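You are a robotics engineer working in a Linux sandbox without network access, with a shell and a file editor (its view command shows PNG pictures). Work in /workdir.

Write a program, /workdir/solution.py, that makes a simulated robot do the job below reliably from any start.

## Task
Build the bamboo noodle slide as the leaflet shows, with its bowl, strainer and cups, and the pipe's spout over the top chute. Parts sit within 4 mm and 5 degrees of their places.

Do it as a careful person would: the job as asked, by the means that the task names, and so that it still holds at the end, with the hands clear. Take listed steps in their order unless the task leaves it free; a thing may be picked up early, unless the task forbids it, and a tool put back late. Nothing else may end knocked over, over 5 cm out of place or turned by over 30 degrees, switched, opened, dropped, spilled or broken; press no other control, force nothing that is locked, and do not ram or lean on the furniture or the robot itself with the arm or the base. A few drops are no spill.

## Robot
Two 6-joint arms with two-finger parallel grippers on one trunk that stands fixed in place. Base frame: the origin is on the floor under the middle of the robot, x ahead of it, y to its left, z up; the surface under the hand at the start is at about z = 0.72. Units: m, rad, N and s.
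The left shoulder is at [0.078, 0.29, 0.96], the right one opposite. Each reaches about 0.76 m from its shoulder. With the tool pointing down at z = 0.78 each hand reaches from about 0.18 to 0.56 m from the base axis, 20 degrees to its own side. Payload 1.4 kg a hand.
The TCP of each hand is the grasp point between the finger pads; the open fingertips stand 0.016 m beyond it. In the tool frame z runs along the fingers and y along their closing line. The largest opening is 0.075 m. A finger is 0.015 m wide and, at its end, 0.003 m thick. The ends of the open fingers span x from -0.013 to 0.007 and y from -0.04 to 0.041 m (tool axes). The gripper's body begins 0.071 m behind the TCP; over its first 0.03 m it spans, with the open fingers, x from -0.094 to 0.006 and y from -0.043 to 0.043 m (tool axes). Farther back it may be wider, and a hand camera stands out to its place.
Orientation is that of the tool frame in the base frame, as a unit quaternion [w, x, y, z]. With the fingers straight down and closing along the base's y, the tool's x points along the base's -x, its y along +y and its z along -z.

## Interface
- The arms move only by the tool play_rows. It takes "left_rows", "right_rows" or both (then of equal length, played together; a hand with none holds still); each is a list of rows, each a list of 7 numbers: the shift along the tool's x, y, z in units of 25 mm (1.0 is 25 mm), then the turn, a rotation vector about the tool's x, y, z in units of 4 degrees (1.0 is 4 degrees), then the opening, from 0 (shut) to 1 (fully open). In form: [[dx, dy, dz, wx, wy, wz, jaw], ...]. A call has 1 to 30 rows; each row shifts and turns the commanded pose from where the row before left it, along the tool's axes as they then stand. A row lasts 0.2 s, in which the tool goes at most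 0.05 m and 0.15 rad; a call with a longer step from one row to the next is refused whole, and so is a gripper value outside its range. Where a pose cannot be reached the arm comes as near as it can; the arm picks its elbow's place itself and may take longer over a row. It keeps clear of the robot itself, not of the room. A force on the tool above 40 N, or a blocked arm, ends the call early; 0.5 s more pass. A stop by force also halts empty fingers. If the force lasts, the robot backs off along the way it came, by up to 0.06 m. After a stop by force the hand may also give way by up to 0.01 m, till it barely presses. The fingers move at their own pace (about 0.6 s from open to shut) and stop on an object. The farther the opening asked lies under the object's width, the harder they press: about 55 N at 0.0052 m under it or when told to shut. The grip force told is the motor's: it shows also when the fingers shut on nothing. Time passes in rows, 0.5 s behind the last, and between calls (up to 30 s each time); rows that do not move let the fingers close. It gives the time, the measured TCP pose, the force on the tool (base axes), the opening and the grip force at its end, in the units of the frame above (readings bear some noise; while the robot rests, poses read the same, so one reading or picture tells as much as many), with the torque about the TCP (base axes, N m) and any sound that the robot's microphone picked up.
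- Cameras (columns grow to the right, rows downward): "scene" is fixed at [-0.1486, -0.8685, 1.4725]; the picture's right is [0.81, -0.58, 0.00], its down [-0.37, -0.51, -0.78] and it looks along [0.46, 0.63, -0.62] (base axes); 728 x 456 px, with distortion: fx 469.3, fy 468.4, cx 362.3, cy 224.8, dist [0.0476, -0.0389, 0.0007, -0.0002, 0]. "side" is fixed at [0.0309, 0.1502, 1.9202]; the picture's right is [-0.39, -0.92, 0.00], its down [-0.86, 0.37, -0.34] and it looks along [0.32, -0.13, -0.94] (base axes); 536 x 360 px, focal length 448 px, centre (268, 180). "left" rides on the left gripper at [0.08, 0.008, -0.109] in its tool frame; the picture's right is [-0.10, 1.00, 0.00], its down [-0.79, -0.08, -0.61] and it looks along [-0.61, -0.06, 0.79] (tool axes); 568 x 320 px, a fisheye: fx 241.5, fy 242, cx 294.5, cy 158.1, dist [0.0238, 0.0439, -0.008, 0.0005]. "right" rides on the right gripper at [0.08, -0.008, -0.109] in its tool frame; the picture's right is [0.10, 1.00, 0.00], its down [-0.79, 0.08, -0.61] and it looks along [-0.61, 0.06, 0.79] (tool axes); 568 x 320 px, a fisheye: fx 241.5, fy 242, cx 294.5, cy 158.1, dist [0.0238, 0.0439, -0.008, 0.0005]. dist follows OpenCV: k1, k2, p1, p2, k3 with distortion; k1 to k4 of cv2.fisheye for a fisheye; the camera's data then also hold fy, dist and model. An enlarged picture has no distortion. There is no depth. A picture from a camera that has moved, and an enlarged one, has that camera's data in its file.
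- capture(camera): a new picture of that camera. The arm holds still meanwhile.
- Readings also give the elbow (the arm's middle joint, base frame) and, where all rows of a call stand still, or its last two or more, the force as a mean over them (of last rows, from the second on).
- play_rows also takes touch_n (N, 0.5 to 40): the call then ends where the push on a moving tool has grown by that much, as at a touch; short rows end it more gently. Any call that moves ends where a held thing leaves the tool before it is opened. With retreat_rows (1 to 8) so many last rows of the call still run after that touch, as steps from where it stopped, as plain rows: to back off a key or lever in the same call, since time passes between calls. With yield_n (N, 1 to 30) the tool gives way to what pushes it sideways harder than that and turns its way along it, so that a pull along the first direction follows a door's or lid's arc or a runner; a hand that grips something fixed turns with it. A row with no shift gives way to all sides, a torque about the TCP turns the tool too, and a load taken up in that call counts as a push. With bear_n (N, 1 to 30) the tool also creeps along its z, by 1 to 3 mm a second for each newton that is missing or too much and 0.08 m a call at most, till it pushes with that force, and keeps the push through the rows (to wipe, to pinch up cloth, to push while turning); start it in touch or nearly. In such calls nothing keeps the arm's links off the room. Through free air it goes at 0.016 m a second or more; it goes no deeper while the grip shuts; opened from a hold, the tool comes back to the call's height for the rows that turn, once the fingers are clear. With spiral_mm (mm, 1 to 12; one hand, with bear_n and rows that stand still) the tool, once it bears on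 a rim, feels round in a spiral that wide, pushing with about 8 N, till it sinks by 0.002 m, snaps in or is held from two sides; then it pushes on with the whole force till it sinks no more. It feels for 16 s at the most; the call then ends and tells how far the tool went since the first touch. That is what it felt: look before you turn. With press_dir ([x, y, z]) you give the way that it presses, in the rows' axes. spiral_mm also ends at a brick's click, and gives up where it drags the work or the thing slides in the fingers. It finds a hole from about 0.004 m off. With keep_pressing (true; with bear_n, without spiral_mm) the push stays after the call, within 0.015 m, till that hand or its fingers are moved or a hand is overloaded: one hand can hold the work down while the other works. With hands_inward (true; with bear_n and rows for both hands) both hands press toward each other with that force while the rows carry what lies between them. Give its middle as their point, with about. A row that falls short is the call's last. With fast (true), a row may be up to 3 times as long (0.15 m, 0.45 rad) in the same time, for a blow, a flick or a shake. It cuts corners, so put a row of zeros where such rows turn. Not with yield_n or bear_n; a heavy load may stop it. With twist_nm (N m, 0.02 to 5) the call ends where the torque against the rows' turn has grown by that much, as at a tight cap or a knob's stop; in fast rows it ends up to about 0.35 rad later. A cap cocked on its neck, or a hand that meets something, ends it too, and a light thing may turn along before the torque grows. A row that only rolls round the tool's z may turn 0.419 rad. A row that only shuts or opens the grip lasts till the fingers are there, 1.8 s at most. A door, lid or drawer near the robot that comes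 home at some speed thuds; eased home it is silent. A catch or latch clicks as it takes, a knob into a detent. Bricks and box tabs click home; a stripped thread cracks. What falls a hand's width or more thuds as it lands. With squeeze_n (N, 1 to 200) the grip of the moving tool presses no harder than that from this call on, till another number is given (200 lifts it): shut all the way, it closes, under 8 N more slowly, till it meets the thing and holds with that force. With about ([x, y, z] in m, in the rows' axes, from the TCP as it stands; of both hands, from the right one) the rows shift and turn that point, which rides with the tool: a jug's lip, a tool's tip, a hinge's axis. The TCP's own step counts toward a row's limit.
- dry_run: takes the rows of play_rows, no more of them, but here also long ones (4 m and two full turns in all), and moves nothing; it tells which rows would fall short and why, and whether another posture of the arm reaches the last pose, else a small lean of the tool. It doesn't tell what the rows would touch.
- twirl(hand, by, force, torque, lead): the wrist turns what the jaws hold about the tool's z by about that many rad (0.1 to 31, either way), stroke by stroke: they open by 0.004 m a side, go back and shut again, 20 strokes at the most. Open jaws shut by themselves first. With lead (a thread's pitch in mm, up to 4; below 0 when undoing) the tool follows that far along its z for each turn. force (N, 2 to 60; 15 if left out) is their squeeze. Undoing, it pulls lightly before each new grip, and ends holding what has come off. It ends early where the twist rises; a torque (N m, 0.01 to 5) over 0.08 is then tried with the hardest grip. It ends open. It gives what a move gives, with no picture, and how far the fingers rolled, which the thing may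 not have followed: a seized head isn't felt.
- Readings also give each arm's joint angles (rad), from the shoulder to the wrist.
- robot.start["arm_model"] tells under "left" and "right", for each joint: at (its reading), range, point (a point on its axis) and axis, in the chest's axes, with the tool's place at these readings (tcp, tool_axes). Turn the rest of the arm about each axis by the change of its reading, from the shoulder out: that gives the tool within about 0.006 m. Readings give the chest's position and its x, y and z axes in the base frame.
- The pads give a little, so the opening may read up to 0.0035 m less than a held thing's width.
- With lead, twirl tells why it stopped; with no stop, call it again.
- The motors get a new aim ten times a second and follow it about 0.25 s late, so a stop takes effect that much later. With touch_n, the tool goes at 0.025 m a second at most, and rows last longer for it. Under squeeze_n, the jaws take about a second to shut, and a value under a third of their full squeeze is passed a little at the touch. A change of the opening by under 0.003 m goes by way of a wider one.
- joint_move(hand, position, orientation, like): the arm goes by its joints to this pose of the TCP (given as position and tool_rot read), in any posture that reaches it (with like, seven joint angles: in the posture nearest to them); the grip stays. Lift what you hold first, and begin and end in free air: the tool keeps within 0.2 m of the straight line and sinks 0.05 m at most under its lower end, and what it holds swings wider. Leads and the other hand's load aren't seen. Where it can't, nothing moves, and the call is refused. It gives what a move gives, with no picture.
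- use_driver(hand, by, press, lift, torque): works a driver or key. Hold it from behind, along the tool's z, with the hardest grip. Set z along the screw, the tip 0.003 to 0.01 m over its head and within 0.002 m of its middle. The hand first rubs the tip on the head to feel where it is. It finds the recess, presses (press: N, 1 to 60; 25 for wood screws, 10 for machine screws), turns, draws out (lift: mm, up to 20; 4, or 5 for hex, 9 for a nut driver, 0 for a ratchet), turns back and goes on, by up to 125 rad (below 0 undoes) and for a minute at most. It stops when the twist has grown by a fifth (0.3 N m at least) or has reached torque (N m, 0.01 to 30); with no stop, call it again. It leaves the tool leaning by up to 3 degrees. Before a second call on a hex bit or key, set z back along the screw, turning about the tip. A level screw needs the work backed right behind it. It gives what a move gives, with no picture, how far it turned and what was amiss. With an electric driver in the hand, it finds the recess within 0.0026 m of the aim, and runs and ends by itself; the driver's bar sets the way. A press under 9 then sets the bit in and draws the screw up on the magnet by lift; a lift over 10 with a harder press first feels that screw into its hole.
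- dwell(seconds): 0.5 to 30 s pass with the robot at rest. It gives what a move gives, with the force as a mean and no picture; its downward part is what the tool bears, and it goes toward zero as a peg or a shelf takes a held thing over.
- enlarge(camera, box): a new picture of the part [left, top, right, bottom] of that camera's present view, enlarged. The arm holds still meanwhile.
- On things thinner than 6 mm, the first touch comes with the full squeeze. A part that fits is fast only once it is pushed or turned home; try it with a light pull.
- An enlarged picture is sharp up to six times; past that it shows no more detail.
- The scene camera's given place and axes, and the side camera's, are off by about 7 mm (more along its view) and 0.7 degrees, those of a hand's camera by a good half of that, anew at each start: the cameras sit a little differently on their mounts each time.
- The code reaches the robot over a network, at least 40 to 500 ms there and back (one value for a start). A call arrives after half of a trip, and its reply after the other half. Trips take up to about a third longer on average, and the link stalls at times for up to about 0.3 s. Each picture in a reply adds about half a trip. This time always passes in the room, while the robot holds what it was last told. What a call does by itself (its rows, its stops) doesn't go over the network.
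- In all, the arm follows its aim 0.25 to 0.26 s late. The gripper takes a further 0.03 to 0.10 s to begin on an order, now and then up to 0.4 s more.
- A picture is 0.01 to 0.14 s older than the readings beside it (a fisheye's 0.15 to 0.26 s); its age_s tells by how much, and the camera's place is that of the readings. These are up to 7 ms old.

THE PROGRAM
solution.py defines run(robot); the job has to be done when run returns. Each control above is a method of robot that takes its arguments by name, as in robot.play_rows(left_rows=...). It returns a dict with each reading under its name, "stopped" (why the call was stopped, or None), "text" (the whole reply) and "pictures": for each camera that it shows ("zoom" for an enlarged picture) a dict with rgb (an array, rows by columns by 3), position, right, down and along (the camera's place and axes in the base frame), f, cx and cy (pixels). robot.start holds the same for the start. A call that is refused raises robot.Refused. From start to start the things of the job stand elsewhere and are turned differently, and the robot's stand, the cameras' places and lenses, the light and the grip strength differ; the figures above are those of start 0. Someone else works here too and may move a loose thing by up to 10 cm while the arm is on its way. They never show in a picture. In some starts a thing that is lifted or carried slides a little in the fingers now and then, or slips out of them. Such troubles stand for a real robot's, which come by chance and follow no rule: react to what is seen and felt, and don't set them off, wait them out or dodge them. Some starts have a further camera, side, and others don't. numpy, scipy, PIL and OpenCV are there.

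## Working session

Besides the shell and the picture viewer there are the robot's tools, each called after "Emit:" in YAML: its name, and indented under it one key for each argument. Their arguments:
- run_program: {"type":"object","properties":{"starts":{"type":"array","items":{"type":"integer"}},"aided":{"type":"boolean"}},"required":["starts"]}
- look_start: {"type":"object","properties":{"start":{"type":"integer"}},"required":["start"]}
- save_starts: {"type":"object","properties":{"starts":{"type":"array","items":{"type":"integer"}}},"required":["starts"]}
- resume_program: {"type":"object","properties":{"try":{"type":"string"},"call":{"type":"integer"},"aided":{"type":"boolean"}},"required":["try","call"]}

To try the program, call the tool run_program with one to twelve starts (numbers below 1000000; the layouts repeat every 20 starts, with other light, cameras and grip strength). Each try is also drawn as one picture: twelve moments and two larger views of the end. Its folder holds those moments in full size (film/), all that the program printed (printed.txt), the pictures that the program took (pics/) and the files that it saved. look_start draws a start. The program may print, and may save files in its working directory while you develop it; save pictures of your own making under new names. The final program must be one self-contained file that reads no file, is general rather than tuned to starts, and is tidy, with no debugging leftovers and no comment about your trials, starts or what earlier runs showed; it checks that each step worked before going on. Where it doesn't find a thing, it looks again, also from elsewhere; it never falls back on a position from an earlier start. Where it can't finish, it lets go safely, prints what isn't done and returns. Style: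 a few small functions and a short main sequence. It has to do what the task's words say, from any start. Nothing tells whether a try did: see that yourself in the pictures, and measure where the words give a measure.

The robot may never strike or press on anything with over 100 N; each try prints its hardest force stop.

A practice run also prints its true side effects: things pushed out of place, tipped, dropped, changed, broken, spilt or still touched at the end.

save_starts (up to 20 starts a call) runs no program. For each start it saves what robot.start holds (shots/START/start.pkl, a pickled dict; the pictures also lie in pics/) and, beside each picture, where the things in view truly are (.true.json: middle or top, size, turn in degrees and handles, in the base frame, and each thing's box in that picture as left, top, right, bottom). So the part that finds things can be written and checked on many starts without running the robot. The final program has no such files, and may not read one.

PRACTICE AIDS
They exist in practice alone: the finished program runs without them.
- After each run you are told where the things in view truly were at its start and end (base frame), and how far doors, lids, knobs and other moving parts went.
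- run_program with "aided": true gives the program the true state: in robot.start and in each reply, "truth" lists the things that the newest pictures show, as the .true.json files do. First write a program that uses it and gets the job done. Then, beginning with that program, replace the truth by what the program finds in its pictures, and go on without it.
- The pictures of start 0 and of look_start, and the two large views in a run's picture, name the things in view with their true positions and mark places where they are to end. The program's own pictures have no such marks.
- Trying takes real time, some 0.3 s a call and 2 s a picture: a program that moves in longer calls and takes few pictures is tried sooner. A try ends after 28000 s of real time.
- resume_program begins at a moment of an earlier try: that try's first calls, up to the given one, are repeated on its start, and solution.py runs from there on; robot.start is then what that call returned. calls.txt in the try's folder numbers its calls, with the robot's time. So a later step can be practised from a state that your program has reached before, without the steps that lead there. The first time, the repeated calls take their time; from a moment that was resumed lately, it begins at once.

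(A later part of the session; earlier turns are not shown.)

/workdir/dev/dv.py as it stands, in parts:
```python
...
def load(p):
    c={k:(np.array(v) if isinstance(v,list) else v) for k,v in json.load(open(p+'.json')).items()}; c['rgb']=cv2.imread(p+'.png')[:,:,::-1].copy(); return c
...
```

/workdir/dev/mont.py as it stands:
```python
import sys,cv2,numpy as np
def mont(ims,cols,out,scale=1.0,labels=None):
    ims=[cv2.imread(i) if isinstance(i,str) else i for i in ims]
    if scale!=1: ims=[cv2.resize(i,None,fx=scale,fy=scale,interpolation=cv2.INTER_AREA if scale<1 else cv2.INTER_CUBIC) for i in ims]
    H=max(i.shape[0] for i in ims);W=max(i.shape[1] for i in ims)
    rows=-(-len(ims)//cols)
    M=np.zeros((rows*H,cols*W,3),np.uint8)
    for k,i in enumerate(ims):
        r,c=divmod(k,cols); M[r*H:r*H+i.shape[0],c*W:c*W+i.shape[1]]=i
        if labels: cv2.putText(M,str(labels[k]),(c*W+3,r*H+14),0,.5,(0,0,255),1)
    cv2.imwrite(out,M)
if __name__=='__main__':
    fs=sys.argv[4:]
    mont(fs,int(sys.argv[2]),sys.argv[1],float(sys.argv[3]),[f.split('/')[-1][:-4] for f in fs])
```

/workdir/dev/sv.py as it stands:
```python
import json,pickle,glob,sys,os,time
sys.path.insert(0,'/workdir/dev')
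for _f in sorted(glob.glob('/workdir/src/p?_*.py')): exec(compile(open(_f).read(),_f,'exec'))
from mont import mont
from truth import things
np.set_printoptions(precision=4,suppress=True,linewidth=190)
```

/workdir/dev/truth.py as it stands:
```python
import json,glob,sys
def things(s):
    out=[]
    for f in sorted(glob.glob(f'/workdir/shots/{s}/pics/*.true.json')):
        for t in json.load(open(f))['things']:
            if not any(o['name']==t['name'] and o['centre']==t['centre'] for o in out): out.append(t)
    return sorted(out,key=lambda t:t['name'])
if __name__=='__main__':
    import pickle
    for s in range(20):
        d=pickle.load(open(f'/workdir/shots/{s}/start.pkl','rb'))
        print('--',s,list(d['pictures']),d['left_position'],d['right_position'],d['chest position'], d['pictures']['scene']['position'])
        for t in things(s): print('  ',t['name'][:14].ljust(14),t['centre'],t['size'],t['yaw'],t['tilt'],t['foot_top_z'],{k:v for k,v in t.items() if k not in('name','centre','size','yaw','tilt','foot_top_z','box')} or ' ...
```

View /workdir/v/m.png

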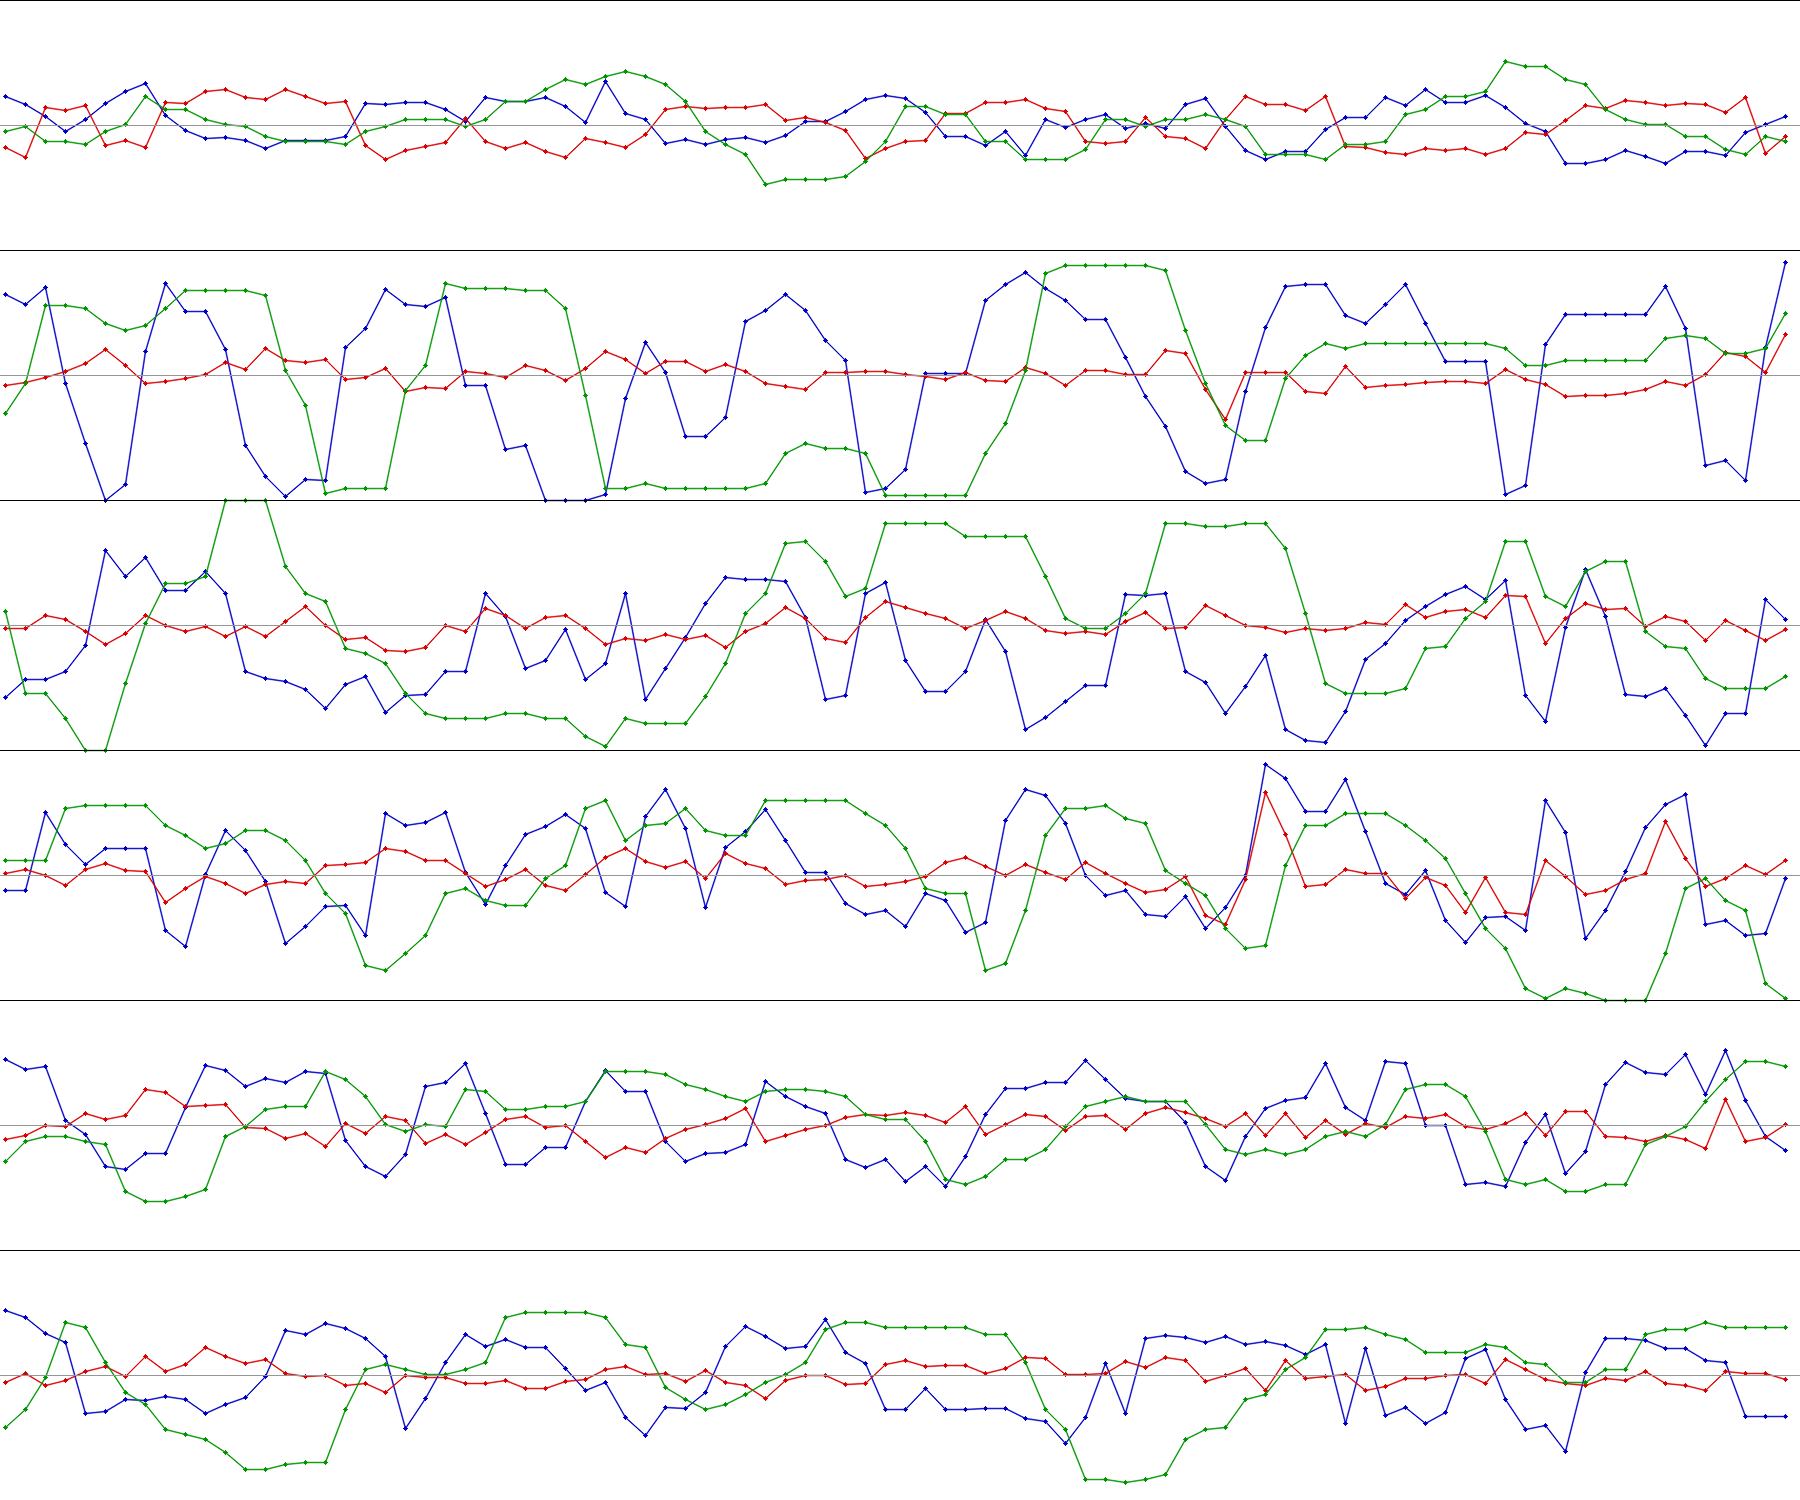

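```bash
cd /workdir/dev; cat > t20.py <<'E'
from sv import *
o=pickle.load(open('steps4.pkl','rb')); c,q,l,_,qt=(np.array([x[k] for x in o])*1e3 for k in range(5))
print('reading vs pose-derived', (q-qt).std(0), (q-qt).mean(0))
dc,dq,lead=np.diff(c,axis=0),np.diff(q,axis=0),(c-q)[1:]
for j in range(6):
    print('j',j+1,' '.join('%d/%d/%d'%(round(a),round(b),round(x)) for a,b,x in zip(dc[:45,j],dq[:45,j],lead[:45,j])))
    for nm,sl in(('slow',slice(0,59)),('fast',slice(59,None))):
        for s in(1,-1):
            m=(s*dq[sl,j]>2.5); print('    ',nm,s,m.sum(),'lead %.1f +- %.1f'%(lead[sl,j][m].mean(),lead[sl,j][m].std()),end='')
    print()
    e=(l-q)[:,j]; best=[]
    for w in(1,2,4,6,8,12):
        st=0; bl=[0]
        for d in dq[:,j]: st=np.clip(st+2*d/w,-1,1); bl.append(st)
        A=np.c_[np.ones(90),bl,(c-q)[:,j]]; k=np.linalg.lstsq(A[:60],e[:60],rcond=None)[0]; best.append((round((e-A@k)[:60].std(),2),w,k[1:].round(2)))
    A=np.c_[np.ones(90),(c-q)[:,j]]; k=np.linalg.lstsq(A[:60],e[:60],rcond=None)[0]
    print('   link: raw %.2f lead-only %.2f (%.2f)'%(e[:60].std(),(e-A@k)[:60].std(),k[1]),min(best,key=lambda b:b[0]))
E
python t20.py
```

```text
reading vs pose-derived [0.7405 1.0129 1.54   1.6121 1.0408 0.999 ] [-0.0245 -0.0668 -0.066   0.0142  0.0023  0.0817]
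j 1 0/2/5 -9/-6/2 -4/0/-2 2/-1/1 9/5/5 6/3/8 13/11/10 -13/-5/2 -4/0/-1 -6/-4/-3 -2/-2/-3 -2/-1/-4 -6/-4/-6 0/-2/-4 0/0/-4 0/0/-4 0/-1/-3 13/5/5 2/2/5 4/3/6 0/0/6 -2/0/4 -6/-3/1 9/3/7 6/7/6 0/0/6 6/5/7 2/4/5 -6/-2/1 13/3/11 -6/2/3 -4/-2/1 -9/-3/-5 -6/-7/-4 -13/-12/-5 -4/-5/-4 -4/-4/-3 -13/-12/-4 4/2/-3 4/0/1 0/0/1 4/1/3 9/6/6 9/8/7 13/14/7
     slow 1 16 lead 5.9 +- 2.9     slow -1 15 lead -2.9 +- 2.9     fast 1 5 lead 3.4 +- 2.1     fast -1 7 lead -7.6 +- 1.2
   link: raw 2.62 lead-only 1.43 (-0.49) (np.float64(0.79), 4, array([-2.24, -0.12]))
j 2 10/12/18 35/31/22 -24/0/-2 -16/-1/-17 -24/-6/-35 5/-3/-27 35/2/6 24/7/23 0/7/16 0/0/16 -10/0/6 -24/0/-18 -10/-2/-25 -35/-30/-30 -10/-14/-26 -35/-35/-26 35/2/7 5/0/12 10/0/21 35/39/18 10/10/17 35/33/19 -24/-2/-3 0/0/-3 -16/0/-19 0/-1/-18 -16/0/-34 -5/-7/-31 -35/-35/-32 -35/-37/-30 24/0/-6 16/2/8 -10/-2/1 -16/0/-15 0/0/-15 5/0/-11 24/0/13 5/2/16 16/12/20 0/4/16 -10/-2/9 -5/0/4 -35/-2/-29 -16/-17/-28 5/0/-24
     slow 1 14 lead 19.7 +- 2.8     slow -1 10 lead -29.1 +- 3.1     fast 1 5 lead 23.5 +- 2.3     fast -1 5 lead -21.3 +- 8.9
   link: raw 1.26 lead-only 0.97 (-0.04) (np.float64(0.95), 1, array([-0.28, -0.03]))
j 3 -29/-33/-14 0/0/-14 -8/-10/-12 -20/-26/-5 29/5/19 29/35/12 29/24/17 8/16/9 0/0/9 8/3/13 29/34/8 -20/0/-12 -4/-2/-13 -29/-28/-14 -13/-11/-16 -8/-3/-21 -13/-19/-15 0/-2/-13 -13/-4/-22 -8/-12/-18 -8/-8/-17 4/-2/-12 0/0/-12 20/0/8 -4/2/2 -13/0/-11 0/-2/-9 8/0/-1 -20/-7/-14 0/-4/-10 29/11/8 -29/-2/-19 8/0/-11 8/0/-3 20/11/5 20/13/12 20/20/11 8/8/11 20/20/11 -8/1/2 -29/-8/-19 -13/-14/-18 29/3/8 29/26/11 -20/0/-9
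     slow 1 17 lead 10.5 +- 3.4     slow -1 18 lead -15.6 +- 4.4     fast 1 7 lead 7.0 +- 4.4     fast -1 10 lead -21.7 +- 8.4
   link: raw 1.46 lead-only 1.43 (0.02) (np.float64(1.42), 1, array([0.26, 0.01]))
j 4 0/0/-4 20/0/16 13/21/8 -4/1/3 4/0/7 0/0/7 0/0/7 -29/-8/-14 -8/-4/-18 13/-5/0 13/2/11 0/5/6 -8/0/-2 -19/-4/-17 -4/-8/-13 -8/-13/-8 -8/-8/-8 -29/-21/-15 29/-2/15 4/7/12 8/7/13 20/17/16 -13/2/1 -13/-5/-7 8/-2/2 8/0/10 13/11/12 8/5/15 19/23/12 -13/3/-4 -19/-16/-8 29/6/15 8/1/21 -4/6/12 -29/-9/-8 13/-2/7 4/0/11 20/14/16 -8/0/9 -8/0/1 0/0/1 -8/0/-7 -8/-5/-10 -4/-5/-9 -13/-9/-13
     slow 1 16 lead 12.5 +- 5.7     slow -1 19 lead -9.6 +- 4.5     fast 1 7 lead 14.3 +- 11.7     fast -1 16 lead -7.5 +- 8.6
   link: raw 1.46 lead-only 1.40 (0.04) (np.float64(1.37), 12, array([-0.45,  0.06]))
j 5 5/8/14 3/2/15 -14/0/1 -5/-2/-2 -9/-1/-10 -20/-19/-11 0/-4/-7 0/0/-7 14/2/4 14/3/15 20/21/14 0/4/10 9/7/12 0/1/11 3/0/13 14/14/13 -20/-3/-4 -14/-7/-10 -14/-11/-13 3/-3/-7 20/3/10 0/-1/11 20/15/15 -14/-1/3 -20/-7/-10 0/0/-10 5/1/-6 0/0/-6 14/2/6 20/12/14 -5/0/8 0/0/8 -14/-1/-4 -9/-4/-9 0/-2/-7 -3/-3/-7 0/-2/-5 20/4/11 -3/1/7 -3/0/5 -3/-1/3 -14/-2/-9 -9/-7/-11 0/-2/-9 -5/0/-14
     slow 1 15 lead 11.7 +- 3.2     slow -1 12 lead -9.6 +- 2.9     fast 1 10 lead 13.3 +- 3.9     fast -1 6 lead -13.5 +- 1.8
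   link: raw 1.71 lead-only 1.55 (-0.08) (np.float64(1.46), 2, array([-1.04,  0.01]))
j 6 5/7/14 9/13/10 20/22/8 -20/-2/-10 -13/-14/-9 -9/-12/-6 -5/-5/-6 -9/-10/-5 -3/-2/-6 -5/-2/-10 -3/-5/-7 -5/-7/-6 5/0/0 14/2/11 0/1/10 3/0/13 20/21/12 14/16/9 -3/2/5 -20/-2/-13 5/-2/-6 9/0/3 9/2/10 0/3/7 20/18/9 0/2/7 0/0/7 -5/0/2 -5/0/-4 0/-2/-2 -20/-11/-11 -5/-1/-15 -9/-16/-8 -5/-5/-8 0/-4/-4 14/2/7 9/4/12 3/5/10 0/3/7 5/5/7 20/13/14 -5/3/6 -3/0/3 -13/-2/-9 0/0/-9
     slow 1 14 lead 9.6 +- 2.6     slow -1 15 lead -8.7 +- 3.1     fast 1 9 lead 7.1 +- 1.7     fast -1 4 lead -13.8 +- 3.3
   link: raw 1.28 lead-only 1.09 (-0.07) (np.float64(1.0), 2, array([-0.85,  0.  ]))
```

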